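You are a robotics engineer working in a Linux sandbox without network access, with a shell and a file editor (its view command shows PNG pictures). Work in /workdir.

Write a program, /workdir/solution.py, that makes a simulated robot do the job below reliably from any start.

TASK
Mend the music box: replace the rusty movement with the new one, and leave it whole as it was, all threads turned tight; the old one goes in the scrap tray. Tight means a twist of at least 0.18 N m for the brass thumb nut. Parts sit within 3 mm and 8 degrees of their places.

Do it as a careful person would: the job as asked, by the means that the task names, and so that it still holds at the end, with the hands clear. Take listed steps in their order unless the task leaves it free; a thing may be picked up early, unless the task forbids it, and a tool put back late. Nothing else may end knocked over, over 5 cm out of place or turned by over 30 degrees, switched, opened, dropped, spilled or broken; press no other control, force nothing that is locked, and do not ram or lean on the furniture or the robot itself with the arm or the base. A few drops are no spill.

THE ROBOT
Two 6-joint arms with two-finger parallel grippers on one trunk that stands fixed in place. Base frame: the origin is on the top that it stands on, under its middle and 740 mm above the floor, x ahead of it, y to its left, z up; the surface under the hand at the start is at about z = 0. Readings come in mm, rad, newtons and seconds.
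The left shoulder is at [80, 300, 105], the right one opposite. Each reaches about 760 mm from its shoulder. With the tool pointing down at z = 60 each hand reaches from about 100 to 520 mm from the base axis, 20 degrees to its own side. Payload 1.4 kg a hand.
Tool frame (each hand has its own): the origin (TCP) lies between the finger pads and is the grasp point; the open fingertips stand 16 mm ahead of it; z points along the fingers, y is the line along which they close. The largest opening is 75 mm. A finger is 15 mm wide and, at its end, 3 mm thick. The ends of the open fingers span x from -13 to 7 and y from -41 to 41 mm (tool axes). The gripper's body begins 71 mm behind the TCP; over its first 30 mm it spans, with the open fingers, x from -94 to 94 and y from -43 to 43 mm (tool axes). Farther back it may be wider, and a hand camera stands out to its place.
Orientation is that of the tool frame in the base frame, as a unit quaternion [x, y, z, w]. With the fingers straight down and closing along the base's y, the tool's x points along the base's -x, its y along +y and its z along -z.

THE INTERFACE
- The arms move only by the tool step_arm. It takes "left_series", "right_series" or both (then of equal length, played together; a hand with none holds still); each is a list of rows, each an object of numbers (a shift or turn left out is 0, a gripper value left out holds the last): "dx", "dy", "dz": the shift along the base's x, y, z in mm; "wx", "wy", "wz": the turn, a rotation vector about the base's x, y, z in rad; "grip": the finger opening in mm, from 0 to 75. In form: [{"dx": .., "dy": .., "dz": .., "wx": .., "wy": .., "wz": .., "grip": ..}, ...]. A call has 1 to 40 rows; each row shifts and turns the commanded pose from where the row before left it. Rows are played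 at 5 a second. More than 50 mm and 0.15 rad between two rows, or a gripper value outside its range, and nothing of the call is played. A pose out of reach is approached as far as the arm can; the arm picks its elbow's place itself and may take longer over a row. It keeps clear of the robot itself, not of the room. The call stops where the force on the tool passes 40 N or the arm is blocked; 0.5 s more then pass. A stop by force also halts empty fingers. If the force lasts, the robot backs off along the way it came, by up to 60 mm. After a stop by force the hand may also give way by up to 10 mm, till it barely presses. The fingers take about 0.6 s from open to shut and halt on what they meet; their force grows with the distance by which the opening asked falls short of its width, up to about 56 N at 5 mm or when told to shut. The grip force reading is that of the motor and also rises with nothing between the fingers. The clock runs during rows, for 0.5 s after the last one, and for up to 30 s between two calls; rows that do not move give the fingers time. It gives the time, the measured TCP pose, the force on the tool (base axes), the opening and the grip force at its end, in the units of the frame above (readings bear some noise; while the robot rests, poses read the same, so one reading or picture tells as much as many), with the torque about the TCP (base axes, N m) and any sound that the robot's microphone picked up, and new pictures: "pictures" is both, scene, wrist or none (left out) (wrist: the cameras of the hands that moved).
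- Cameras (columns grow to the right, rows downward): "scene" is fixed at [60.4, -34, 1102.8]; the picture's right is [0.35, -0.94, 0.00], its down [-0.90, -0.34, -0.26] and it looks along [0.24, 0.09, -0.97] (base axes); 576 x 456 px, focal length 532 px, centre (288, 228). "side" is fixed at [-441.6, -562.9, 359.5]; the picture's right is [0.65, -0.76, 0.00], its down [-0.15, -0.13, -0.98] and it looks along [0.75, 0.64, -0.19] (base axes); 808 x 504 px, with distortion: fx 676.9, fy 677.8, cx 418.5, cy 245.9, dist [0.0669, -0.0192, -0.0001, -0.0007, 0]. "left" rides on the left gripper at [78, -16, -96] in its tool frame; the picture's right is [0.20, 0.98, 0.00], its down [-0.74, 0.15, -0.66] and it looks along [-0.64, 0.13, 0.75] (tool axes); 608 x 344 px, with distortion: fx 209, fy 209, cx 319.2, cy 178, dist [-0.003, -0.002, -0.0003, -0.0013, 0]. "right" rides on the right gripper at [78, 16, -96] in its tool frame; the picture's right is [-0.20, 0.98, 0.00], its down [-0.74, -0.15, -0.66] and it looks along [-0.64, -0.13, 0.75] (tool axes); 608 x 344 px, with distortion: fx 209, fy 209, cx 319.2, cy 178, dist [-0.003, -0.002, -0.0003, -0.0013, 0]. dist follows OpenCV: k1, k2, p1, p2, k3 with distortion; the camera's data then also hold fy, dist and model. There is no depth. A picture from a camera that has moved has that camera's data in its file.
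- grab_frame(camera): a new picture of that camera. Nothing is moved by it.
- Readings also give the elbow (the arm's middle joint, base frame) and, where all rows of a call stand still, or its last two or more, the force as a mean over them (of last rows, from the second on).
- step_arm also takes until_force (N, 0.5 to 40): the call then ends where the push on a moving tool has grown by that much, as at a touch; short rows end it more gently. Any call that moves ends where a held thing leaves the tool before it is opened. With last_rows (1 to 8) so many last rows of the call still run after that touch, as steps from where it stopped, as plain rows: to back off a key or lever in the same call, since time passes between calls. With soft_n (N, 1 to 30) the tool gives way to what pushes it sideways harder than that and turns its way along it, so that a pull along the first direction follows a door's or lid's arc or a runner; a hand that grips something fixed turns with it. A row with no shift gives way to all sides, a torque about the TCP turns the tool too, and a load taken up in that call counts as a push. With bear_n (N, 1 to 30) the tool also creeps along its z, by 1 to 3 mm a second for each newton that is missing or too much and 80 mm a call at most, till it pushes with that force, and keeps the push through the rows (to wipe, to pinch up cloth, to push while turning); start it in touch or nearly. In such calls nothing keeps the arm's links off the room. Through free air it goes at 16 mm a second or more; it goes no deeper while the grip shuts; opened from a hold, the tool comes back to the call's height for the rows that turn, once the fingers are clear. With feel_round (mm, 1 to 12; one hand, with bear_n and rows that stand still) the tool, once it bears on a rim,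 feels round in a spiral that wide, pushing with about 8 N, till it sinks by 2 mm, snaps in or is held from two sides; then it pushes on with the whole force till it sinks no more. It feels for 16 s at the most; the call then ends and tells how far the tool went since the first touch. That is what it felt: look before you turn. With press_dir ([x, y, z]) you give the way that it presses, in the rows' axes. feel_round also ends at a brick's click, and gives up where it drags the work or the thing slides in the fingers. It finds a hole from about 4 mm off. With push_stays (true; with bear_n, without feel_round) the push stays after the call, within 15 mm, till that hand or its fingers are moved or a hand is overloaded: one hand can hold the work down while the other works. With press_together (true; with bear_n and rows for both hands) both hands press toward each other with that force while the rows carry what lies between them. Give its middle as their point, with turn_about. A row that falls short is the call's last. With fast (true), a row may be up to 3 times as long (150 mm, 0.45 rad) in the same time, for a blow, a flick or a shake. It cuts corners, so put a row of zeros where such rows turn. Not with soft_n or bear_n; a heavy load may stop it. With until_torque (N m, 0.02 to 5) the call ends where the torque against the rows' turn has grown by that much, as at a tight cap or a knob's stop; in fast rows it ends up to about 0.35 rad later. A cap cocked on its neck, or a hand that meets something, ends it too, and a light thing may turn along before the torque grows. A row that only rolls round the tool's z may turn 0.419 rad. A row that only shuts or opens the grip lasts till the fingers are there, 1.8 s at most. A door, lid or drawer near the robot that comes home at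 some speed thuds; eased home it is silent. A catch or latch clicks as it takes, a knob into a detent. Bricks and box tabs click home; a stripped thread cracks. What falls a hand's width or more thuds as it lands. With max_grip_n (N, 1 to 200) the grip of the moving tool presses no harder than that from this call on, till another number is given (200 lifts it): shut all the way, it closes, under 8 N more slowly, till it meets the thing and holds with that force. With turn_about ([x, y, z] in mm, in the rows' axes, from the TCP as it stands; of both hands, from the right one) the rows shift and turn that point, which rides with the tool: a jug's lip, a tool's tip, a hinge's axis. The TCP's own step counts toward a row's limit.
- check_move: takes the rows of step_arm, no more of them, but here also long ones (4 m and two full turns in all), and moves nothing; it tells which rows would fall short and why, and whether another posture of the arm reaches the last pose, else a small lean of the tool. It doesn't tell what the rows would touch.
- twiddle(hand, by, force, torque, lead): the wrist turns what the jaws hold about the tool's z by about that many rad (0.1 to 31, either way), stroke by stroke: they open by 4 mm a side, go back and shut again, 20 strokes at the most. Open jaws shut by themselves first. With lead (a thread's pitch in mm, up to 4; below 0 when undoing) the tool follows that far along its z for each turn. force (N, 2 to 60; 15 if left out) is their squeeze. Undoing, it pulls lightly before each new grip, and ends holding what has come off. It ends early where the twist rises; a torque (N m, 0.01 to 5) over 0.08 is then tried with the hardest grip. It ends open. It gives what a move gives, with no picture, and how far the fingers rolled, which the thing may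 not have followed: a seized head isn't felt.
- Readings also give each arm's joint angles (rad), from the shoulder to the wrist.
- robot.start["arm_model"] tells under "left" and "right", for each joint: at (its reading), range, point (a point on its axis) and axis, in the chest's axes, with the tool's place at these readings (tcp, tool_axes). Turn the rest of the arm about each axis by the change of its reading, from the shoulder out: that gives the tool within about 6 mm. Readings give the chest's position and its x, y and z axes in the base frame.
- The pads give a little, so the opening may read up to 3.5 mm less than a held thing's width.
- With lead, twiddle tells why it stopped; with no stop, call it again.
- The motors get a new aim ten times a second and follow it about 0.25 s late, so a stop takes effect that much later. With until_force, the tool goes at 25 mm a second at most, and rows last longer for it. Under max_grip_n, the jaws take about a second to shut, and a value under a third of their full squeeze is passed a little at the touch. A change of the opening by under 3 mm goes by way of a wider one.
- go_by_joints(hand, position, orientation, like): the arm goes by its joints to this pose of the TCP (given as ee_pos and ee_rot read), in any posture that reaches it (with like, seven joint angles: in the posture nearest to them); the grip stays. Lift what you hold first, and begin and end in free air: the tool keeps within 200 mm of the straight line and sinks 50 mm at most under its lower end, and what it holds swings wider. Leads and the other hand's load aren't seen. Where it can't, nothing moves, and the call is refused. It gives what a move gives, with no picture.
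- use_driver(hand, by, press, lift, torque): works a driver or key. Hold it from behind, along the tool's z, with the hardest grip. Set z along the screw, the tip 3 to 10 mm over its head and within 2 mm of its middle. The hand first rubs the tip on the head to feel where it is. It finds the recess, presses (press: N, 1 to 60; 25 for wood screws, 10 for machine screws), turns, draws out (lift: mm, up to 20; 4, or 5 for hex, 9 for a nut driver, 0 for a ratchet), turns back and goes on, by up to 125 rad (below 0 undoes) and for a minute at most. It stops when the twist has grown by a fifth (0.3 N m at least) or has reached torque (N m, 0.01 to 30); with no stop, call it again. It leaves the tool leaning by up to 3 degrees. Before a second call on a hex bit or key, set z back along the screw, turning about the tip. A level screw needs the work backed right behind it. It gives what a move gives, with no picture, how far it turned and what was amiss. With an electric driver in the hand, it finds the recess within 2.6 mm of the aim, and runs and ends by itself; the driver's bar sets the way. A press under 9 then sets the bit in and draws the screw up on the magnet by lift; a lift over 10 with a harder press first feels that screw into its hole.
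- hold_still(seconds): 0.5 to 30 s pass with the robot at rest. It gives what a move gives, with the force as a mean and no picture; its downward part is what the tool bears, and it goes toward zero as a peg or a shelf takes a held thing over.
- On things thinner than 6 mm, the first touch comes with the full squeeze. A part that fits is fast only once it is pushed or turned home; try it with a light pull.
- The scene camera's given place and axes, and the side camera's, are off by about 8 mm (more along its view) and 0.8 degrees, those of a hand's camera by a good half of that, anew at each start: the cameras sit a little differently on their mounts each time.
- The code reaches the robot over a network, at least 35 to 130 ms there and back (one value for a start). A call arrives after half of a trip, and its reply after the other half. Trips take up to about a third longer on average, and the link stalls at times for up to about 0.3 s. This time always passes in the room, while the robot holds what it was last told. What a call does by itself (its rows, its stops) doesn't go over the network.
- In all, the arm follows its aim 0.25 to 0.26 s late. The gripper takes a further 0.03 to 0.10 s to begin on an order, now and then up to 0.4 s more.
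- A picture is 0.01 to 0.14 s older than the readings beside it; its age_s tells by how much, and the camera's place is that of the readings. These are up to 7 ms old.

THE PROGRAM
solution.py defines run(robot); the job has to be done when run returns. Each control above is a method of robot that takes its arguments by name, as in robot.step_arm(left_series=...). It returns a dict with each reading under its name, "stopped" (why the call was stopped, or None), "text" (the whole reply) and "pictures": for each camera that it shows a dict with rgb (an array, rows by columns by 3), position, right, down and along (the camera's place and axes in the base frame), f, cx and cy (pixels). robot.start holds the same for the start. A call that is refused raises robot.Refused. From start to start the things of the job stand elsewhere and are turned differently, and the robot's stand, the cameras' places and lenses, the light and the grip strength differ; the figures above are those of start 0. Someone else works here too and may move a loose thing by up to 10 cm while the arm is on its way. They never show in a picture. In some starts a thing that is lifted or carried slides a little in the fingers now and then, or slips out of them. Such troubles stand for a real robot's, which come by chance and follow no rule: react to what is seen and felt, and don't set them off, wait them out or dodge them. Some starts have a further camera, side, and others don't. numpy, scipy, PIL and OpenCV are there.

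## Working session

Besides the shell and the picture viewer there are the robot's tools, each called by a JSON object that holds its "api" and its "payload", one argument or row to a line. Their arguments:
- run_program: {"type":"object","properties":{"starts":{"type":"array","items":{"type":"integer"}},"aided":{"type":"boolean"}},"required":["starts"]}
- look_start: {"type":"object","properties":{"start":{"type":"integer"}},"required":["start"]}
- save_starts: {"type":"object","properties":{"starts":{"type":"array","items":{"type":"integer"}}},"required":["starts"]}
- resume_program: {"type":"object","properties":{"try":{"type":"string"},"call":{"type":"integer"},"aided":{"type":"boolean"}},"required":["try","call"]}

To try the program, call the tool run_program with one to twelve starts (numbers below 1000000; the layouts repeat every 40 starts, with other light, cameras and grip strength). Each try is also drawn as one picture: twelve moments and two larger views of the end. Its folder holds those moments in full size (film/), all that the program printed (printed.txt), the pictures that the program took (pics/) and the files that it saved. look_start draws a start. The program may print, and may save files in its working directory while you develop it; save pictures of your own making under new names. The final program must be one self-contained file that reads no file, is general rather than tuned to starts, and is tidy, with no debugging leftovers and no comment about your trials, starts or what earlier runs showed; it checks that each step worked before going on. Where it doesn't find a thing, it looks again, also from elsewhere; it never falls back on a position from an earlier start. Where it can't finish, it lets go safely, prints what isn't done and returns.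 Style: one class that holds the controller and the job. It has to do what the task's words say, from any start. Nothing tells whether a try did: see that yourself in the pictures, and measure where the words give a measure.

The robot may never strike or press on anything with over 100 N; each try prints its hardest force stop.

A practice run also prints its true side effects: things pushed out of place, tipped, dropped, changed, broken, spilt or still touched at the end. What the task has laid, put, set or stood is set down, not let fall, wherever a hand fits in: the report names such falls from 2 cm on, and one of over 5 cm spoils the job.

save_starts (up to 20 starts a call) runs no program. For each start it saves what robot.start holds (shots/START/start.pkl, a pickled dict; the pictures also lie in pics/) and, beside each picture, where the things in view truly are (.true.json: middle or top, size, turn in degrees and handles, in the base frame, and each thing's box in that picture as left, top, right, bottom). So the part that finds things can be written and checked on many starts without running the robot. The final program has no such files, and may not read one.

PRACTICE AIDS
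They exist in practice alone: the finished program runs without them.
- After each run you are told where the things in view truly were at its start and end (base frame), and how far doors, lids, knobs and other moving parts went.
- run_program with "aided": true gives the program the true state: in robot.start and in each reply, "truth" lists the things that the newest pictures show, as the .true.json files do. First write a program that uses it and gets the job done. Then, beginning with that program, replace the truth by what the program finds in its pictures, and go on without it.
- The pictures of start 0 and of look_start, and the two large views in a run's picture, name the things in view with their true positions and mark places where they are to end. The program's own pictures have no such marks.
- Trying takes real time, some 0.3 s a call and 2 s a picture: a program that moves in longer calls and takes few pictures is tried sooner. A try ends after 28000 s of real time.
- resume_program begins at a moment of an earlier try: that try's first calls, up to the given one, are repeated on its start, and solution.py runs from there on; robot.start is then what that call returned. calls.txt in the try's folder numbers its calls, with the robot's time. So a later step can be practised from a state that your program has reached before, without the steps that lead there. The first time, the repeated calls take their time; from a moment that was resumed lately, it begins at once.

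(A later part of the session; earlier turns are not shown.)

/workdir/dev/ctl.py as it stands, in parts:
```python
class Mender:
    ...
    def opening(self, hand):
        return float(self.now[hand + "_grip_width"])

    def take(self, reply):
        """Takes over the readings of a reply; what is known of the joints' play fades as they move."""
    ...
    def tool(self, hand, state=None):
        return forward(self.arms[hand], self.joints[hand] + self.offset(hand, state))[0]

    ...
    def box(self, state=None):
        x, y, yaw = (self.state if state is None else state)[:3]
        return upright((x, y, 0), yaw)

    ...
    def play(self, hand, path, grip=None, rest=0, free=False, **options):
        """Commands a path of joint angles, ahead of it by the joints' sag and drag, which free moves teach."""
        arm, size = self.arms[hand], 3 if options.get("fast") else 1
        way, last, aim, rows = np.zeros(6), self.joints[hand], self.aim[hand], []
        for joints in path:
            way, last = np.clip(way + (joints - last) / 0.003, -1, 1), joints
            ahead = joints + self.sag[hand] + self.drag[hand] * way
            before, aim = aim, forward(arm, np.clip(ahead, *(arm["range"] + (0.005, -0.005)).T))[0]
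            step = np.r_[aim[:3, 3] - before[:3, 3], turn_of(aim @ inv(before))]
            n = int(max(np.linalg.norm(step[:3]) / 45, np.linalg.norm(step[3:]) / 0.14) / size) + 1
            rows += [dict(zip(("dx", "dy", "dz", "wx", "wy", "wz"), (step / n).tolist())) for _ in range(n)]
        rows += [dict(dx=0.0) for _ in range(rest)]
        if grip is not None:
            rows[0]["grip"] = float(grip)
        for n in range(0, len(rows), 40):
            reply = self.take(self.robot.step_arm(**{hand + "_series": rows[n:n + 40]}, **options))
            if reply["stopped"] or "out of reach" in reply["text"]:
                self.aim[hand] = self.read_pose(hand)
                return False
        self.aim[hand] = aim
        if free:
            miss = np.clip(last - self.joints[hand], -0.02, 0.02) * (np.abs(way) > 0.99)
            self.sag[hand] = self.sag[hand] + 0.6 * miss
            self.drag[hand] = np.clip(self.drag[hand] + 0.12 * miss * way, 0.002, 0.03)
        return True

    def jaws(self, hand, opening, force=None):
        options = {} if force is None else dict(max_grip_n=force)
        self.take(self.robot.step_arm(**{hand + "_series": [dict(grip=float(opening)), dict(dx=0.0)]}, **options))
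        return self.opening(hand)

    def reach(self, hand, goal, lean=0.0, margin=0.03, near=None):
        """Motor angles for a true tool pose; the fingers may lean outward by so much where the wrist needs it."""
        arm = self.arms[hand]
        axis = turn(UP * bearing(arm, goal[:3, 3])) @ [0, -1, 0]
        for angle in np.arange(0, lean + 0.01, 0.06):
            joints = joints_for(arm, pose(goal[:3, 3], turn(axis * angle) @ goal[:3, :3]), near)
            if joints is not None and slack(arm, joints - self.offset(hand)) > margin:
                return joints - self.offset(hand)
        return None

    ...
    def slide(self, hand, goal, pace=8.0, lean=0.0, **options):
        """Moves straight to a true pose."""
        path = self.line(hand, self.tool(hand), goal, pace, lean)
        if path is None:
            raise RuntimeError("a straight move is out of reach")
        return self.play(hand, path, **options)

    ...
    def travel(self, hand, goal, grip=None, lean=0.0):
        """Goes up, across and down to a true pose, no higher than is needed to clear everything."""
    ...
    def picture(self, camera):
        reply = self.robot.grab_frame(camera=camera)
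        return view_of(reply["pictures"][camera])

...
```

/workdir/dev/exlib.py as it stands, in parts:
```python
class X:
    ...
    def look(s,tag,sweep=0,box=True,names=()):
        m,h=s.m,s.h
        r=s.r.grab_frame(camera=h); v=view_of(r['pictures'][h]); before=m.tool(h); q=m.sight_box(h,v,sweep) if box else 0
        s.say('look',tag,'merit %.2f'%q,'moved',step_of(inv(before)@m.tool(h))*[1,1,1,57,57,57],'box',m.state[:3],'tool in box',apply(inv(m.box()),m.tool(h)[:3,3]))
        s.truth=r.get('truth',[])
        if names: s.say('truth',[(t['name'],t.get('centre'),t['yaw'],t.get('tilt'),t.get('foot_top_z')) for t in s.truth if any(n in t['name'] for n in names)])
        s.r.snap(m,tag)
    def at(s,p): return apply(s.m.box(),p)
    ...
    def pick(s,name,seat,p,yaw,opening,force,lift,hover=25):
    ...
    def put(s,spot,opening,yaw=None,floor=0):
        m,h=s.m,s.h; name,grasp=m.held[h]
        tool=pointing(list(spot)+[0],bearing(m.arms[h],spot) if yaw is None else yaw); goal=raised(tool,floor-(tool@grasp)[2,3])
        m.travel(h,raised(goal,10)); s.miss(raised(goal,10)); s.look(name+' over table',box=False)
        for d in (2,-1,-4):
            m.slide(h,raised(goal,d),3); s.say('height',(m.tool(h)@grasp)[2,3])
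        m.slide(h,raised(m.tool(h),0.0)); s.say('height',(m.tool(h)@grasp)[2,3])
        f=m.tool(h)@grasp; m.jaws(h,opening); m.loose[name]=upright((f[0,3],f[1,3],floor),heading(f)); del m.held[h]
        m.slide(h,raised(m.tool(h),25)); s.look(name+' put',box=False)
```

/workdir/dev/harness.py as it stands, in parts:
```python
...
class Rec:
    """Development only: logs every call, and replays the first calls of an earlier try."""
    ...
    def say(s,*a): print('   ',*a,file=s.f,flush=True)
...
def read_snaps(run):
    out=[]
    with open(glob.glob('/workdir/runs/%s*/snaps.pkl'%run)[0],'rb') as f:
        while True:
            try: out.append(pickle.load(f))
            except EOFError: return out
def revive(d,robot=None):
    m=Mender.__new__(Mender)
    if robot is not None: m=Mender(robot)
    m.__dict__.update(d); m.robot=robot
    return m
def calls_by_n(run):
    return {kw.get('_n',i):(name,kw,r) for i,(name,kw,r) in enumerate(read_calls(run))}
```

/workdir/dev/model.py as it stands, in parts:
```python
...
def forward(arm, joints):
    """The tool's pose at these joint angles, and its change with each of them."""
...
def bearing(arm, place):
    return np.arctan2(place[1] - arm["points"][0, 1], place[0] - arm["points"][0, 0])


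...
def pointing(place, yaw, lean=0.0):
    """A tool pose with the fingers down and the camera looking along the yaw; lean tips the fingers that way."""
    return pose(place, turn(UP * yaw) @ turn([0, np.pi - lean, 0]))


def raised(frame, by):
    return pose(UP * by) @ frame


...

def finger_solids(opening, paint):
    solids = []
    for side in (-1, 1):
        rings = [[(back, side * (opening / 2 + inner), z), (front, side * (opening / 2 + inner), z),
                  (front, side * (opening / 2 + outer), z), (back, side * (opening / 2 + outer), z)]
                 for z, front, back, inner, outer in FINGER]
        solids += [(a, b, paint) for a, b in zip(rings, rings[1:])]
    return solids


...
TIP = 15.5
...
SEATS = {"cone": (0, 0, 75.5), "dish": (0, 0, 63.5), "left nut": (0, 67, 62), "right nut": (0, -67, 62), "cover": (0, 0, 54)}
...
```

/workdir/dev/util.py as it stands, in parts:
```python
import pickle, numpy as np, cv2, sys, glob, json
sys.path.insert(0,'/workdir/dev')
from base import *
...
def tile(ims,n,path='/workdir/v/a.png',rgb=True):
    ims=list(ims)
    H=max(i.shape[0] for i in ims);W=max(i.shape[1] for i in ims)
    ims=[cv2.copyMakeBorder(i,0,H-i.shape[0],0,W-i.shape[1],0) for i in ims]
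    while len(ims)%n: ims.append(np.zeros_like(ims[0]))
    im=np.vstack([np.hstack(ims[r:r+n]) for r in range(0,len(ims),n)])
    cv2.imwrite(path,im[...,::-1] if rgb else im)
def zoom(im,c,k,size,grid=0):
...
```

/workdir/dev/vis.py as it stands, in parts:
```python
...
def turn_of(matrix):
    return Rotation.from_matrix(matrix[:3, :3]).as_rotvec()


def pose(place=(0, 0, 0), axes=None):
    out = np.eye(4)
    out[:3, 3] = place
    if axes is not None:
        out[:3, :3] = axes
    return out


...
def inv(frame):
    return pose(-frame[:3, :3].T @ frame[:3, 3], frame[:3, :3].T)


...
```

{"api": "resume_program", "payload": {
  "try": "007_start38",
  "call": 171,
  "aided": true
}}

```text
start 38: the program ran to its end; ended at 544 s after 120 calls; force stops 0; side effects: none; picture: runs/010_start38/film.png
truly, at the start (base frame, mm): new movement middle [116.0, 144.0, 37.0], turned 163.0 degrees; pale wooden cover middle [240.0, 180.0, 58.0], turned -90.0 degrees; silver ring dish middle [240.0, 180.0, 70.0], turned -90.0 degrees; pink ring cone middle [240.0, 180.0, 103.0], turned -90.0 degrees; brass thumb nut middle [240.0, 247.0, 69.0], turned -90.0 degrees; brass thumb nut middle [240.0, 113.0, 69.0], turned -90.0 degrees; music scrap top [360.0, -58.0, 4.0], turned -105.0 degrees; leaflet middle [437.0, 264.0, 133.0], turned -79.0 degrees; music box case middle [240.0, 180.0, 44.0], turned -90.0 degrees; scrap tray middle [360.0, -58.0, 11.0], turned -105.0 degrees; blue parts mat middle [190.0, -30.0, 3.0], turned -90.0 degrees; white stock tub middle [568.0, -644.0, 35.0], turned -90.0 degrees
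truly, at the end (base frame, mm): new movement middle [116.0, 144.0, 37.0], turned 163.0 degrees; pale wooden cover middle [240.0, 179.0, 58.0], turned -89.0 degrees; silver ring dish middle [120.0, 517.0, 6.0], turned 19.0 degrees; pink ring cone middle [196.0, 447.0, 28.0], turned -9.0 degrees; brass thumb nut middle [195.0, 359.0, 13.0], turned -27.0 degrees; brass thumb nut middle [247.0, 535.0, 7.0], turned -12.0 degrees; rusty movement middle [240.0, 167.0, 59.0], turned -90.0 degrees; music scrap top [360.0, -58.0, 4.0], turned -105.0 degrees; music box case middle [240.0, 180.0, 44.0], turned -90.0 degrees; leaflet middle [437.0, 264.0, 133.0], turned -79.0 degrees; scrap tray middle [360.0, -58.0, 11.0], turned -105.0 degrees; blue parts mat middle [190.0, -30.0, 3.0], turned -90.0 degrees; white stock tub middle [568.0, -644.0, 35.0], turned -90.0 degrees
```

```bash
cd /workdir; cat > dev/tr.sh <<'E'
#!/bin/bash
cat /workdir/runs/$1*/trace.txt | cut -c1-330 | grep -v "grab_frame" | sed "s/step_arm //; s/'left_series': /L/; s/'right_series': /R/; s/sag.*//; s/brass thumb //g; s/merit 0.00 moved.*tool in/ in/" | awk '/^ /{sub(/^ +/," | "); printf "%s",$0; next}{printf "\n%s",$0}'; echo
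E
chmod +x dev/tr.sh; dev/tr.sh 010 | sed 's/ T \[[^]]*\]//'; tail -3 runs/010*/printed.txt
```

```text
172 {L3} t 314.3 [240.8, 248.7, 107.9] F [0.7, 0.8, -2.6] g 24.6 28.7  | look nut lifted merit 0.51 moved [-0.32  1.06 -0.28  0.46 -0.13  0.19] box [243.2  179.14  -0.  ] tool in box [  1.47  68.52 109.74] | truth [('nut', [242.0, 249.0, 98.0], 116.0, 1, [91.0, 106.0]), ('nut', [241.0, 114.0, 69.0], -90.0, 0, [62.0, 76.0])]
174 {L21} t 318.9 [200.2, 368.6, 49.7] F [-0.4, -0.3, 1.7] g 24.6 28.4  left hand out of reach, approached as far as the arm can: row 19 (row 19: the arm would meet the robot's body; short by 6.0 mm and 0.0 rad) | miss [  0.02   3.23 -22.44  -0.48  -0.36  -0.35]  | look left nut over table  in box [-40.44 188.61  50.44]
176 {L11} t 319.8 [199.5, 368.3, 48.1] F [0.3, 0.0, 1.2] g 24.6 28.8  left hand out of reach, approached as far as the arm can: row 1 (row 1: the arm would meet the robot's body; short by 6.0 mm and 0.017 rad) | height 30.811503333757255
177 {L11} t 320.6 [199.4, 368.3, 48.1] F [0.1, -1.3, 1.1] g 24.6 28.5  left hand out of reach, approached as far as the arm can: row 1 (row 1: the arm would meet the robot's body; short by 6.0 mm and 0.017 rad) | height 30.80964970523982
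178 {L12} t 321.4 [199.4, 368.2, 48.1] F [0.7, -1.2, 1.2] g 24.6 28.4  left hand out of reach, approached as far as the arm can: row 1 (row 1: the arm would meet the robot's body; short by 7.0 mm and 0.017 rad) | height 30.808817895252677
179 {L1} t 322.1 [200.1, 368.8, 47.0] F [0.7, -1.2, 0.5] g 24.6 28.2  | height 29.726599143196612
180 {L2} t 323.3 [200.0, 368.6, 46.6] F [0.6, 0.0, 1.4] g 44.7 0.0 
181 {L4} t 324.7 [199.6, 369.8, 70.3] F [-1.6, -1.0, -3.0] g 44.7 0.1  | look left nut put  in box [-41.37 189.68  70.97]
183 {L39} t 333.2 [241.6, 110.1, 115.2] F [0.1, 0.1, 1.4] g 37.7 0.1  | look nut above merit 0.45 moved [ 0.9  -1.35  0.92  0.57  0.01 -0.35] box [243.94 179.58  -0.  ] tool in box [ -2.04 -68.17 116.74]
185 {L9} t 335.7 [243.8, 112.7, 80.3] F [-0.2, -1.9, 0.8] g 37.7 0.2  | miss [ 0.91 -0.44 -0.39  0.2   0.53 -0.15]  | look nut around merit 0.47 moved [-0.79 -0.4   0.82  0.11  0.09  0.36] box [243.86 179.5   -0.  ] tool in box [ -0.31 -66.14  81.06] | strokes 11 3.5635556220979563
187 {L2, 'max_grip_n': 30} t 337.9 [243.9, 112.1, 78.5] F [-0.9, 0.2, 0.8] g 24.6 27.4 
188 {L12, 'fast': True} t 340.9 [241.4, 114.3, 78.5] F [3.3, -3.8, -0.8] g 24.6 27.1  | miss [-0.37  0.17  2.66  0.15  0.82  0.11] 
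189 {L2} t 342.0 [241.5, 114.6, 79.5] F [0.7, -1.3, -0.7] g 35.6 0.1 
190 {L13, 'fast': True} t 345.2 [245.0, 110.8, 79.9] F [2.6, -2.0, 1.3] g 35.6 0.1 
191 {L2} t 346.6 [244.6, 112.0, 79.5] F [-0.1, -0.3, -0.7] g 24.8 28.6 
192 {L12, 'fast': True} t 349.6 [241.0, 113.8, 79.7] F [1.7, -1.2, 0.2] g 24.8 28.2  | miss [0.13 0.1  1.84 0.26 1.14 0.23] 
193 {L2} t 350.8 [241.7, 113.5, 82.3] F [0.0, -0.8, 0.5] g 35.8 0.0 
194 {L13, 'fast': True} t 353.9 [244.7, 111.8, 81.0] F [1.2, -1.8, 1.0] g 35.8 0.1 
195 {L2} t 355.5 [244.7, 112.3, 80.1] F [1.5, -1.5, 1.8] g 24.6 29.1 
196 {L12, 'fast': True} t 358.5 [240.4, 113.2, 80.4] F [1.8, -3.3, 1.0] g 24.6 29.2  | miss [ 0.97  0.18  1.51  0.59  1.07 -0.13] 
197 {L2} t 359.7 [240.6, 113.4, 82.2] F [0.8, -1.3, -0.1] g 35.7 0.1 
198 {L13, 'fast': True} t 362.9 [244.1, 111.3, 81.1] F [1.7, -1.7, 0.8] g 35.7 0.1 
199 {L2} t 364.5 [243.7, 111.6, 80.6] F [0.2, -0.7, -0.1] g 24.8 28.7 
200 {L12, 'fast': True} t 367.4 [241.5, 114.6, 80.1] F [2.5, -2.0, 0.2] g 24.8 28.9  | miss [-0.78  0.01  2.21  0.27  0.5   0.06] 
201 {L2} t 368.4 [241.8, 114.0, 82.4] F [1.1, -1.9, 0.5] g 35.8 0.1 
202 {L13, 'fast': True} t 371.6 [243.9, 109.5, 82.2] F [3.4, -2.6, 1.9] g 35.8 0.0 
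203 {L2} t 373.2 [243.0, 110.6, 81.8] F [-0.1, -0.4, 0.5] g 24.6 28.9 
204 {L12, 'fast': True} t 376.1 [241.5, 115.1, 81.6] F [3.2, -3.5, 0.8] g 24.6 28.9  | miss [-1.17  0.26  1.13  0.44  0.46  0.22] 
205 {L2} t 377.8 [241.2, 115.1, 81.5] F [0.4, -0.3, 1.1] g 35.7 0.0 
206 {L13, 'fast': True} t 380.9 [243.8, 110.7, 82.7] F [2.5, -2.1, 0.9] g 35.7 0.1 
207 {L2} t 382.3 [243.9, 111.4, 82.5] F [1.5, -2.4, 2.2] g 24.9 29.0 
208 {L12, 'fast': True} t 385.4 [241.6, 114.8, 82.6] F [2.6, -4.2, -0.1] g 24.9 28.8  | miss [-0.97 -0.03  0.55  0.33  0.91  0.48] 
209 {L2} t 386.8 [241.1, 114.7, 82.6] F [-0.3, -0.2, 0.4] g 35.8 0.1 
210 {L13, 'fast': True} t 390.0 [244.9, 110.4, 83.3] F [1.6, -2.1, 0.3] g 35.8 0.0 
211 {L2} t 391.6 [244.0, 111.8, 83.6] F [-0.4, 1.5, -0.2] g 24.6 28.7 
212 {L12, 'fast': True} t 394.5 [241.2, 114.1, 83.2] F [2.0, -3.4, -0.2] g 24.6 28.9  | miss [-0.15 -0.15  0.34  0.59  0.93  0.32] 
213 {L2} t 395.7 [241.3, 113.9, 83.7] F [1.3, -1.9, 0.3] g 35.7 0.1 
214 {L13, 'fast': True} t 398.9 [245.2, 109.7, 83.8] F [2.8, -1.5, 0.8] g 35.7 0.1 
215 {L2} t 400.3 [244.2, 110.9, 83.7] F [2.4, -2.3, 2.6] g 24.9 28.5 
216 {L12, 'fast': True} t 403.3 [241.0, 114.2, 83.7] F [2.3, -3.5, 0.5] g 25.1 28.4  | miss [-0.1   0.02  0.25  0.61  0.94  0.12] 
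217 {L2} t 404.5 [241.4, 114.7, 85.0] F [-0.5, -0.2, 0.3] g 36.0 0.0 
218 {L13, 'fast': True} t 407.6 [244.6, 110.3, 84.4] F [1.9, -2.4, 1.2] g 36.0 0.1 
219 {L2} t 409.2 [243.4, 110.9, 84.5] F [1.4, -0.5, 1.4] g 24.6 29.3 
220 {L12, 'fast': True} t 412.3 [241.5, 114.6, 84.1] F [3.9, -3.3, -0.2] g 24.6 28.9  | miss [-0.71 -0.21  0.26  0.53  0.63 -0.04] 
221 {L2} t 413.9 [241.2, 114.6, 84.0] F [-0.5, -0.3, 0.7] g 35.7 0.0 
222 {L13, 'fast': True} t 417.1 [244.8, 110.3, 84.6] F [2.2, -1.8, 0.7] g 35.7 0.0 
223 {L2} t 418.5 [244.1, 111.8, 84.1] F [1.8, -0.3, 0.9] g 24.9 28.6 
224 {L12, 'fast': True} t 421.6 [240.8, 114.8, 84.3] F [4.0, -2.8, 1.3] g 25.1 28.8  | miss [-0.46  0.42  0.45  0.85  0.8   0.12] 
225 {L2} t 423.2 [240.4, 114.5, 84.2] F [0.4, -0.6, 0.2] g 36.0 0.0 
226 {L13, 'fast': True} t 426.4 [243.9, 110.6, 84.4] F [1.2, -1.5, 0.3] g 36.0 0.0 
227 {L2} t 427.9 [243.3, 111.2, 84.2] F [1.0, -1.2, 1.0] g 24.6 28.7 
228 {L12, 'fast': True} t 431.1 [241.6, 114.4, 88.0] F [-0.7, -1.2, -1.1] g 24.6 28.8  | miss [-0.59 -0.51 -2.85  0.66  0.7  -0.19] 
229 {L3} t 432.3 [243.9, 113.8, 95.9] F [-0.3, -0.2, -2.3] g 24.6 28.9  | look nut up  in box [  3.08 -67.29  97.34] | truth [('nut', [195.0, 359.0, 13.0], -27.0, 90, [0.0, 26.0]), ('nut', [243.0, 112.0, 86.0], -9.0, 2, [79.0, 94.0])]
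231 {L3} t 433.6 [245.4, 112.7, 115.9] F [-0.3, -0.5, -2.6] g 24.6 28.5  | look nut lifted merit 0.37 moved [ 0.1   0.58  0.43 -0.01 -0.26  0.4 ] box [244.26 180.11   0.  ] tool in box [  3.45 -68.76 117.06] | truth [('nut', [195.0, 359.0, 13.0], -27.0, 90, [0.0, 26.0]), ('nut', [245.0, 111.0, 106.0], -9.0, 3, [98.0, 114.0])]
233 {L32} t 440.9 [237.1, 536.8, 27.3] F [-0.6, 1.5, 0.6] g 24.6 28.7  | miss [ 1.51  7.44  0.57  0.8  -0.28 -0.51]  | look right nut over table  in box [ -5.86 358.31  28.92]
235 {L4} t 442.3 [244.6, 532.0, 19.4] F [-2.8, -3.6, 0.4] g 24.6 28.9  | height 1.5320119844057274
236 {L2} t 443.3 [244.9, 532.4, 18.2] F [0.9, 0.3, 1.8] g 24.6 28.8  | height 0.35444399780497804
237 {L2} t 444.3 [245.0, 532.4, 17.8] F [0.5, 1.3, 5.1] g 24.6 28.7  | height -0.043224200007543345
238 {L1} t 445.1 [244.9, 532.0, 18.4] F [-1.0, -1.2, -1.2] g 24.6 29.3  | height 0.5519366362033331
239 {L2} t 446.2 [244.9, 532.1, 18.4] F [-1.9, -2.1, -0.1] g 44.7 0.1 
240 {L4} t 447.6 [246.3, 532.2, 43.9] F [0.0, 0.0, -3.2] g 44.7 0.1  | look right nut put  in box [  3.44 353.74  45.61]
242 {L40} t 456.5 [283.7, 157.3, 229.6] F [3.5, -1.1, 2.6] g 74.8 0.1 
243 {L14} t 459.9 [242.2, 109.1, 109.0] F [0.6, -2.1, 0.9] g 74.8 0.2  | look stud merit 0.48 moved [ 0.89 -0.47  0.82 -0.17  0.2  -0.51] box [246.08 181.04   0.02] tool in box [ -4.22 -70.62 109.98]
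245 {L29} t 466.5 [239.8, 113.8, 108.6] F [1.5, -2.5, 1.7] g 74.8 0.0  | look stud merit 0.35 moved [ 0.17 -1.1   0.25 -0.03 -0.21  0.11] box [245.9  180.92   0.02] tool in box [ -2.4  -68.28 108.82]
247 {L28} t 472.9 [242.7, 246.9, 112.1] F [1.3, -2.6, 1.3] g 74.8 0.0  | look stud merit 0.46 moved [ 0.21 -1.19  0.06  0.11 -0.28 -0.32] box [246.22 182.31   0.02] tool in box [ -1.62  66.16 112.71]
249 {L26} t 478.9 [240.8, 245.7, 107.8] F [-0.4, -0.6, 1.0] g 74.8 0.0  | look stud merit 0.46 moved [ 0.11 -0.58 -1.05  0.31 -0.06  0.  ] box [246.18 182.26   0.02] tool in box [  0.97  65.19 109.08]
251 {L40} t 487.6 [244.1, 178.2, 114.8] F [1.1, -1.6, 2.5] g 74.8 0.1 
252 {L1} t 488.4 [244.3, 178.6, 114.8] F [0.1, -0.1, 1.9] g 74.8 0.1  | miss [-2.18  0.21 -0.46  0.56  0.49  0.4 ]  | look cover above merit 0.50 moved [ 0.98 -0.18  0.92  0.14  0.11 -0.29] box [246.85 182.97   0.02] tool in box [ -0.67  -1.89 115.55]
254 {L10} t 491.1 [243.5, 179.0, 70.2] F [-0.6, -0.4, 1.4] g 74.8 0.0  | miss [-1.08 -0.45 -0.46 -0.09 -0.07 -0.06]  | look cover around merit 0.47 moved [ 0.67  0.43  0.9  -0.02 -0.04  0.03] box [247.11 183.36   0.03] tool in box [-0.99 -1.49 70.56]
256 {L2, 'max_grip_n': 25} t 492.9 [243.6, 178.9, 68.6] F [0.8, -1.3, 0.9] g 63.6 22.1  | grip 63.6 | look cover gripped merit 0.53 moved [0.02 0.05 0.2  0.06 0.05 0.08] box [246.99 183.21   0.03] tool in box [-0.72 -1.42 68.74]
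258 {L9} t 494.6 [245.0, 177.0, 90.9] F [0.3, -0.2, -1.2] g 41.4 0.0 stopped in row 6 (left hand): the held thing left the tool; the commanded pose is now the measured one stopped in row 6 (left hand): the held thing left the tool; the commanded pose is now the measured one | miss [-1.96  1.44 27.4  -0.47 -0.33 -0.  ]  | look cover lifted merit 0.50 moved [ 1.75  1.63  0.64  0.62  0.18 -0.12] box [247.61 184.28   0.03] tool in box [ 1.61 -2.61 90.7 ] | look cover merit 0.50 moved [ 1.84  1.55  0.27  0.67  0.14 -0.23] box [248.15 185.17   0.04] tool in box [ 2.59 -1.67 90.42] | truth [('pale wooden cover', [240.0, 179.0, 58.0], -89.0, 0, [54.0, 62.0])]
261 {L40} t 503.7 [233.7, 515.5, 183.3] F [-0.5, -2.9, -2.7] g 0.0 45.0 
262 {L21} t 508.5 [105.0, 616.7, 26.9] F [-0.1, 0.0, 1.6] g 0.0 46.1  | miss [ 1.   -2.35 -3.24  1.37  0.21 -1.32]  | look cover over table  in box [-136.33  442.37   27.98]
264 {L4} t 510.0 [100.5, 614.6, 17.7] F [0.5, 0.6, 3.3] g 0.0 45.0  | height 4.080930828162492
265 {L3} t 511.1 [101.5, 614.5, 17.5] F [0.5, -0.6, 4.1] g 0.0 44.7  | height 3.8846273408225596
266 {L3} t 512.3 [100.4, 614.7, 17.2] F [0.9, 1.9, 7.1] g 0.0 45.5  | height 3.5900162138722624
267 {L1} t 513.1 [98.3, 614.9, 18.1] F [1.0, 0.8, -0.2] g 0.0 44.7  | height 4.497367800858676
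268 {L2} t 514.5 [97.6, 621.9, 20.3] F [0.8, 0.2, 1.6] g 75.0 0.1 
269 {L4} t 515.9 [93.7, 624.0, 46.0] F [-0.1, 0.3, -2.1] g 75.0 0.0  | look cover put  in box [-147.78  449.8    47.52] | look cover  in box [-147.78  449.8    47.52] | truth [('pale wooden cover', [240.0, 179.0, 58.0], -89.0, 0, [54.0, 62.0])]
272 {L27} t 522.1 [240.9, 177.6, 123.5] F [1.4, 0.8, -0.2] g 75.0 0.1  | look inside merit 0.40 moved [-2.28  0.02 -0.37 -0.03 -0.29 -0.46] box [248.17 185.16   0.04] tool in box [  0.93  -2.92 125.16]
274 {L8} t 524.4 [241.7, 174.4, 123.7] F [-2.7, 1.7, -1.7] g 75.0 0.0  | look inside merit 0.45 moved [-0.05  0.21 -0.18 -0.12 -0.11  0.15] box [247.86 184.9    0.03] tool in box [  0.2   -6.77 125.16]
276 {L7} t 526.6 [242.9, 173.4, 124.8] F [-1.1, 1.8, -1.3] g 75.0 0.0  | look inside merit 0.44 moved [-0.14  0.3   0.52 -0.09  0.07 -0.07] box [247.95 185.02   0.04] tool in box [ -0.11  -7.86 125.69] | truth [('rusty movement', [240.0, 167.0, 59.0], -90.0, 0, [22.0, 96.0])]
278 {L7} t 528.8 [244.1, 170.8, 125.5] F [1.7, -1.5, 1.3] g 75.0 0.1  | look inside merit 0.35 moved [-0.13  0.08  0.31  0.05 -0.03 -0.03] box [247.92 185.01   0.04] tool in box [  0.19  -9.78 126.24]
280 {L10} t 531.5 [244.1, 170.9, 125.0] F [2.1, -0.9, 1.4] g 75.0 0.1  | look inside merit 0.39 moved [ 0.07 -0.25  0.48  0.09 -0.01 -0.02] box [247.91 185.09   0.04] tool in box [ -0.04  -8.26 125.61]
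282 {L3} t 532.8 [221.1, 133.4, 123.2] F [-1.4, 2.6, -1.4] g 75.0 0.0  | look inside merit 0.35 moved [ 0.14 -0.38  0.58  0.14 -0.01 -0.04] box [247.73 184.98   0.03] tool in box [-23.57 -45.73 123.33]
284 {L10} t 535.6 [256.4, 130.5, 125.5] F [-4.2, 2.4, -2.6] g 75.0 0.1  | look inside merit 0.39 moved [-0.42 -0.79  0.28  0.09  0.07  0.34] box [247.34 184.5    0.03] tool in box [ 11.62 -50.53 125.98]
286 {L11} t 538.5 [282.4, 150.3, 126.2] F [-3.6, 0.6, -1.3] g 75.0 0.0  | look inside merit 0.32 moved [-0.41 -0.23 -0.36 -0.06 -0.07  0.12] box [247.1  184.23   0.03] tool in box [ 39.11 -31.91 127.27] | truth [('rusty movement', [240.0, 167.0, 59.0], -90.0, 0, [22.0, 96.0])]
288 {L13} t 542.0 [286.0, 180.1, 123.7] F [4.8, -3.0, 2.3] g 75.0 0.1  | look inside merit 0.38 moved [ 0.2  -0.03 -0.65  0.02 -0.05  0.14] box [247.07 184.17   0.03] tool in box [ 44.05  -2.13 125.42]
290 {L7} t 544.2 [268.5, 208.8, 124.6] F [2.4, -0.5, 1.4] g 75.0 0.1  | look inside merit 0.44 moved [-1.48  0.66 -1.91  0.59 -0.14 -0.4 ] box [248.5  186.34   0.04] tool in box [ 27.    26.92 127.99]
```

```bash
cd /workdir; cat > dev/off.py <<'E'
import sys, os; sys.path.insert(0,'/workdir/dev')
for f in ('vis','model','ctl','harness'): exec(open('/workdir/dev/%s.py'%f).read())
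from util import tile, zoom
def rgb_of(C,n):
    return list(C[n][2]['pictures'].values())[0]['rgb']
def label(im,t): cv2.putText(im,str(t),(5,20),0,0.7,(0,255,0)); return im
E
cat > /tmp/a.py <<'E'
exec(open('/workdir/dev/off.py').read())
C=calls_by_n('010')
tile([label(zoom(rgb_of(C,n),(304,c),k,(640,440)),n) for n,c,k in ((173,150,3),(232,150,3),(241,150,2),(244,110,3.5),(246,110,3.5),(250,110,3.5),(253,130,2),(255,130,1.5),(277,110,3))],3)
E
python3 /tmp/a.py
```

```text
(no output)
```

View /workdir/v/a.png

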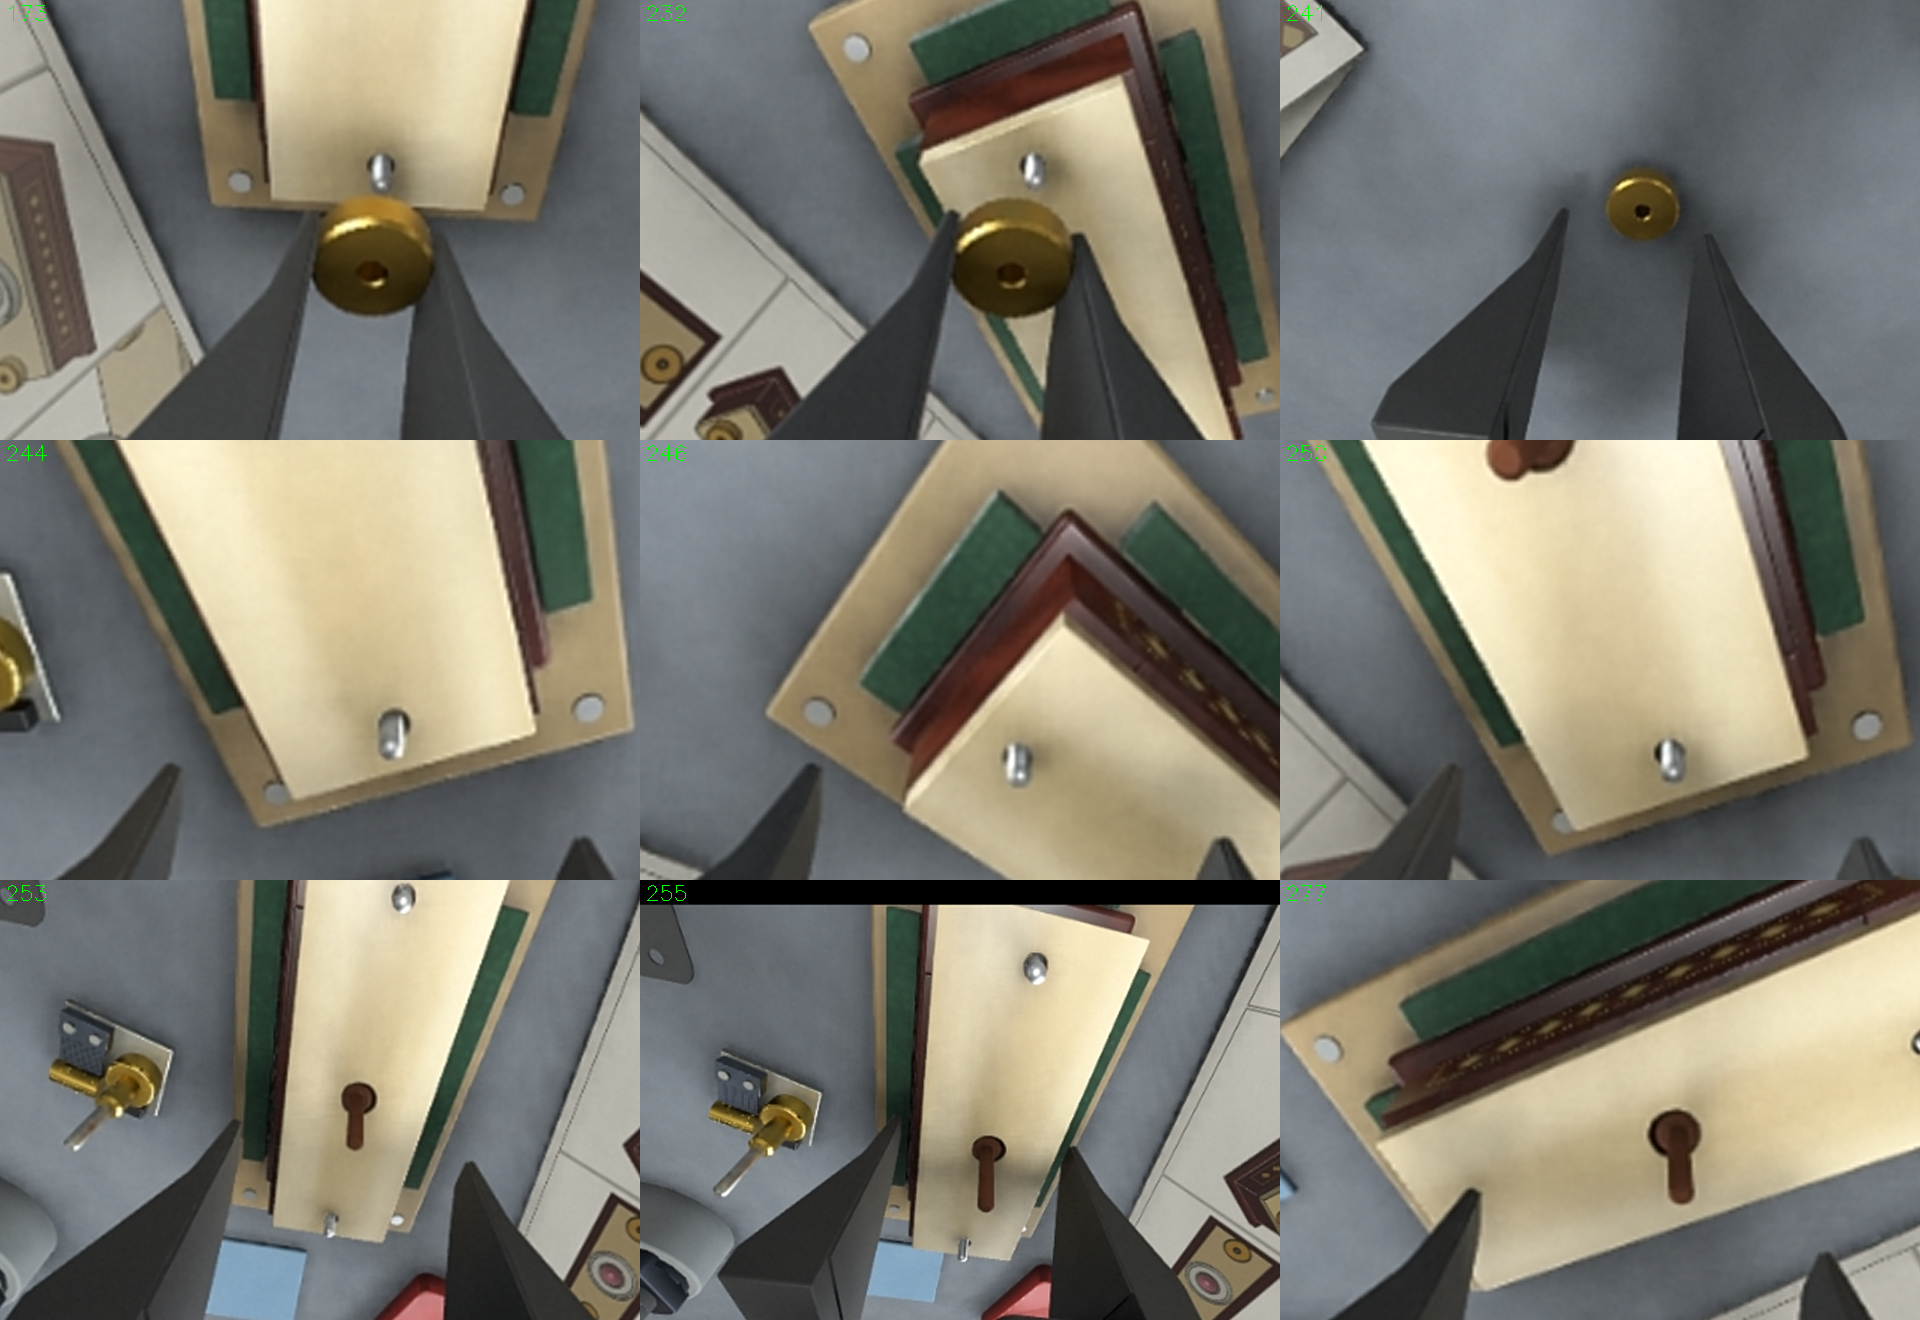

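```bash
cd /workdir; python3 - <<'E'
s=open('/workdir/dev/ctl.py').read()
i=s.index("    def jaws("); j=s.index("    def reach(")
s=s[:i]+'''    def jaws(self, hand, opening, force=None):
        """Works the fingers with the command back on the arm, so that the hand doesn't creep meanwhile."""
        options = {} if force is None else dict(max_grip_n=force)
        before, self.aim[hand] = self.aim[hand], forward(self.arms[hand], self.joints[hand] + self.sag[hand])[0]
        rows = rows_between(before, self.aim[hand]) + [dict(grip=float(opening))]
        self.take(self.robot.step_arm(**{hand + "_series": rows}, **options))
        return self.opening(hand)

'''+s[j:]
s=s.replace('''            step = np.r_[aim[:3, 3] - before[:3, 3], turn_of(aim @ inv(before))]
            n = int(max(np.linalg.norm(step[:3]) / 45, np.linalg.norm(step[3:]) / 0.14) / size) + 1
            rows += [dict(zip(("dx", "dy", "dz", "wx", "wy", "wz"), (step / n).tolist())) for _ in range(n)]
''','''            rows += rows_between(before, aim, size)
''')
open('/workdir/dev/ctl.py','w').write(s)
s=open('/workdir/dev/model.py').read()
s=s.replace("def finger_solids(",'''def rows_between(a, b, size=1):
    step = np.r_[b[:3, 3] - a[:3, 3], turn_of(b @ inv(a))]
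    n = int(max(np.linalg.norm(step[:3]) / 45, np.linalg.norm(step[3:]) / 0.14) / size) + 1
    return [dict(zip(("dx", "dy", "dz", "wx", "wy", "wz"), (step / n).tolist())) for _ in range(n)]


def finger_solids(''')
open('/workdir/dev/model.py','w').write(s)
s=open('/workdir/dev/exlib.py').read()
s=s.replace("        m.slide(h,raised(m.tool(h),0.0)); s.say('height',(m.tool(h)@grasp)[2,3])\n","")
open('/workdir/dev/exlib.py','w').write(s)
E
cat > dev/ex7.py <<'E'
def run(robot):
    robot=Rec(robot,n0=253); d=[s for s in read_snaps('010') if s[0]==253][0][2]; m=revive(d,robot); h='left'; x=X(robot,m,h); say=robot.say; arm=m.arms[h]
    x.pick('cover',m.box()@pose(SEATS['cover']),x.at((0,0,57+TIP)),m.state[2]-np.pi/2,75,25,50,hover=35); x.look('cover',names=['cover'])
    x.put((95,620),75,yaw=np.pi); x.look('cover',box=False,names=['cover'])
    az=bearing(arm,x.at((0,0,0)))
    for sw,z,off in ((1.5,125,0),(0.7,125,0),(0,125,0),(-0.7,125,0),(-1.5,125,0),(-1.5,125,45),(-0.7,125,45),(0,125,45),(0.7,125,45),(1.5,125,45)):
        m.travel(h,pointing(x.at((0,-8,z))+off*np.array([np.cos(az+sw),np.sin(az+sw),0]),az+sw),lean=0.3); x.look('inside',names=['rusty'] if sw==0 else ())
E
cat dev/vis.py dev/model.py dev/ctl.py dev/harness.py dev/exlib.py dev/ex7.py > solution.py
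```

```text
(no output)
```

{"api": "resume_program", "payload": {
  "try": "010_start38",
  "call": 253,
  "aided": true
}}

```text
start 38: the program ran to its end; ended at 544 s after 39 calls; force stops 0; side effects: none; picture: runs/011_start38/film.png
truly, at the start (base frame, mm): new movement middle [116.0, 144.0, 37.0], turned 163.0 degrees; pale wooden cover middle [240.0, 180.0, 58.0], turned -90.0 degrees; silver ring dish middle [240.0, 180.0, 70.0], turned -90.0 degrees; pink ring cone middle [240.0, 180.0, 103.0], turned -90.0 degrees; brass thumb nut middle [240.0, 247.0, 69.0], turned -90.0 degrees; brass thumb nut middle [240.0, 113.0, 69.0], turned -90.0 degrees; music scrap top [360.0, -58.0, 4.0], turned -105.0 degrees; leaflet middle [437.0, 264.0, 133.0], turned -79.0 degrees; music box case middle [240.0, 180.0, 44.0], turned -90.0 degrees; scrap tray middle [360.0, -58.0, 11.0], turned -105.0 degrees; blue parts mat middle [190.0, -30.0, 3.0], turned -90.0 degrees; white stock tub middle [568.0, -644.0, 35.0], turned -90.0 degrees
truly, at the end (base frame, mm): new movement middle [116.0, 144.0, 37.0], turned 163.0 degrees; pale wooden cover middle [100.0, 621.0, 4.0], turned 179.0 degrees; silver ring dish middle [120.0, 517.0, 6.0], turned 19.0 degrees; pink ring cone middle [196.0, 447.0, 28.0], turned -9.0 degrees; brass thumb nut middle [195.0, 359.0, 13.0], turned -27.0 degrees; brass thumb nut middle [247.0, 535.0, 7.0], turned -12.0 degrees; rusty movement middle [240.0, 168.0, 59.0], turned -89.0 degrees; music scrap top [360.0, -58.0, 4.0], turned -105.0 degrees; music box case middle [240.0, 180.0, 44.0], turned -89.0 degrees; leaflet middle [437.0, 264.0, 133.0], turned -79.0 degrees; scrap tray middle [360.0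, -58.0, 11.0], turned -105.0 degrees; blue parts mat middle [190.0, -30.0, 3.0], turned -90.0 degrees; white stock tub middle [568.0, -644.0, 35.0], turned -90.0 degrees
```

```bash
cd /workdir; dev/tr.sh 011 | sed 's/ T \[[^]]*\]//'; cat > /tmp/a.py <<'E'
exec(open('/workdir/dev/off.py').read())
C=calls_by_n('011'); S=read_snaps('011')
L=[s[0] for s in S if s[1]=='inside']; N=[s[0] for s in S if s[1]=='cover lifted']
tile([label(zoom(rgb_of(C,N[0]),(304,130),1.6,(640,440)),N[0])]+[label(zoom(rgb_of(C,n),(310,130 if i<5 else 85),3,(640,440)),n) for i,n in enumerate(L) if i not in (1,3)],3)
E
python3 /tmp/a.py
```

```text
254 {L4} t 489.9 [244.2, 179.8, 107.1] F [1.3, -2.2, 0.3] g 74.8 0.1  | miss [-0.75 -0.69 -0.48 -0.17 -0.14  0.05]  | look cover above merit 0.48 moved [ 0.34 -0.05  0.51 -0.05  0.02  0.13] box [247.44 183.83   0.03] tool in box [ -1.36  -1.25 107.46]
256 {L8} t 492.2 [245.1, 179.2, 73.3] F [-0.6, -0.1, 1.2] g 74.8 0.0  | miss [-1.23  0.39 -1.68 -0.05  0.05 -0.15]  | look cover around merit 0.48 moved [ 1.1   1.23  0.61 -0.11 -0.13 -0.31] box [247.88 184.38   0.03] tool in box [ 0.54 -1.51 73.57]
258 {L2, 'max_grip_n': 25} t 494.2 [244.2, 178.9, 73.5] F [0.5, 0.4, 1.0] g 57.5 23.1  | grip 57.5 | look cover gripped merit 0.41 moved [ 0.32  0.24  0.38  0.07  0.02 -0.04] box [247.8  184.27   0.03] tool in box [-0.05 -1.38 73.38]
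260 {L9} t 496.8 [244.2, 179.5, 123.6] F [0.4, 0.2, -1.9] g 57.5 22.4  | miss [ 0.8  -0.22 -0.89  0.12 -0.04 -0.32]  | look cover lifted merit 0.45 moved [-0.34 -0.53 -0.33  0.1  -0.09  0.04] box [247.74 184.18   0.03] tool in box [ -0.73  -0.84 124.59] | look cover merit 0.48 moved [-0.37 -0.04 -0.37  0.   -0.09 -0.02] box [247.66 184.05   0.03] tool in box [ -0.68  -1.08 124.97] | truth [('pale wooden cover', [240.0, 180.0, 108.0], -89.0, 0, [104.0, 112.0])]
263 {L40} t 505.8 [215.5, 531.5, 183.1] F [-1.5, -2.4, -2.7] g 57.5 23.2 
264 {L19} t 510.2 [97.2, 612.9, 27.9] F [0.8, 2.1, 1.5] g 57.5 22.8  | miss [-6.08  1.14 -1.55  0.77  0.32 -0.79]  | look cover over table  in box [-145.29  439.49   30.93]
266 {L4} t 511.7 [99.8, 614.2, 20.7] F [-1.2, -3.0, 1.5] g 57.5 22.9  | height 4.37192125514251
267 {L3} t 512.9 [100.0, 614.4, 20.6] F [-1.2, -1.7, 4.5] g 57.5 22.3  | height 4.28397981257989
268 {L3} t 514.1 [100.0, 614.4, 20.2] F [-1.0, 0.0, 6.3] g 57.5 22.9  | height 3.8958235507307393
269 {L2} t 515.2 [97.9, 615.3, 20.6] F [-0.1, 0.6, -0.6] g 74.5 0.1 
270 {L4} t 516.6 [95.4, 615.7, 45.9] F [0.7, -0.4, -2.2] g 74.5 0.1  | look cover put  in box [-147.08  442.1    48.97] | look cover  in box [-147.08  442.1    48.97] | truth [('pale wooden cover', [100.0, 621.0, 4.0], 179.0, 0, [0.0, 8.0])]
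273 {L25} t 522.4 [238.5, 171.4, 125.0] F [2.6, 0.0, 2.0] g 74.5 0.1  | look inside merit 0.42 moved [-0.72 -0.37 -0.2   0.05 -0.1  -0.29] box [247.53 183.91   0.03] tool in box [ -1.75  -9.47 126.61]
275 {L10} t 525.1 [241.2, 172.1, 122.2] F [1.3, 0.1, 1.1] g 74.5 0.0  | look inside merit 0.49 moved [-0.15 -0.11 -0.16  0.   -0.04 -0.05] box [247.42 183.81   0.03] tool in box [ -0.44  -9.69 123.58]
277 {L9} t 527.7 [244.0, 172.2, 124.1] F [-1.2, 2.1, -0.7] g 74.5 0.0  | look inside merit 0.45 moved [ 0.1  -0.46  0.42  0.06  0.21 -0.09] box [247.11 183.34   0.03] tool in box [  0.75  -9.42 125.02] | truth [('rusty movement', [240.0, 168.0, 59.0], -89.0, 0, [22.0, 96.0])]
279 {L7} t 529.9 [245.5, 170.7, 124.9] F [2.6, -1.0, 1.4] g 74.5 0.1  | look inside merit 0.42 moved [ 0.09  0.11  0.26  0.04 -0.    0.11] box [246.96 183.23   0.03] tool in box [  1.41  -9.83 125.7 ]
281 {L8} t 532.2 [242.5, 171.4, 124.8] F [2.2, -0.6, 1.4] g 74.5 0.0  | look inside merit 0.47 moved [-0.32 -0.09  0.53  0.1  -0.07  0.14] box [246.55 182.97   0.02] tool in box [ -1.58  -7.86 125.37]
283 {L3} t 533.5 [223.2, 132.5, 124.2] F [-0.6, 2.2, -1.1] g 74.5 0.0  | look inside merit 0.48 moved [ 0.48 -0.47  0.8   0.16  0.07 -0.07] box [246.56 183.05   0.03] tool in box [-21.77 -46.58 124.15]
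285 {L8} t 535.9 [258.1, 132.1, 126.7] F [-2.9, 1.6, -1.3] g 74.5 0.1  | look inside merit 0.45 moved [-0.24 -0.13  0.14 -0.03  0.05  0.41] box [246.5  182.97   0.02] tool in box [ 13.17 -49.04 127.28]
287 {L13} t 539.2 [281.7, 150.6, 126.6] F [0.8, -0.1, 0.3] g 74.5 0.0  | look inside merit 0.47 moved [-0.55 -0.17 -0.08 -0.07 -0.07  0.  ] box [246.43 182.92   0.02] tool in box [ 38.2  -31.98 127.48] | truth [('rusty movement', [240.0, 168.0, 59.0], -89.0, 0, [22.0, 96.0])]
289 {L8} t 541.6 [286.7, 181.0, 123.9] F [2.3, -1.7, 1.5] g 74.5 0.0  | look inside merit 0.41 moved [ 0.1   0.18 -1.14  0.02 -0.11  0.12] box [246.44 182.89   0.02] tool in box [ 44.8   -1.22 125.95]
291 {L7} t 543.7 [266.6, 208.2, 124.5] F [3.6, -1.4, 1.2] g 74.5 0.0  | look inside merit 0.47 moved [ 0.09 -0.8  -0.46  0.08  0.02 -0.12] box [246.18 182.59   0.02] tool in box [ 26.86  26.98 126.53]
```

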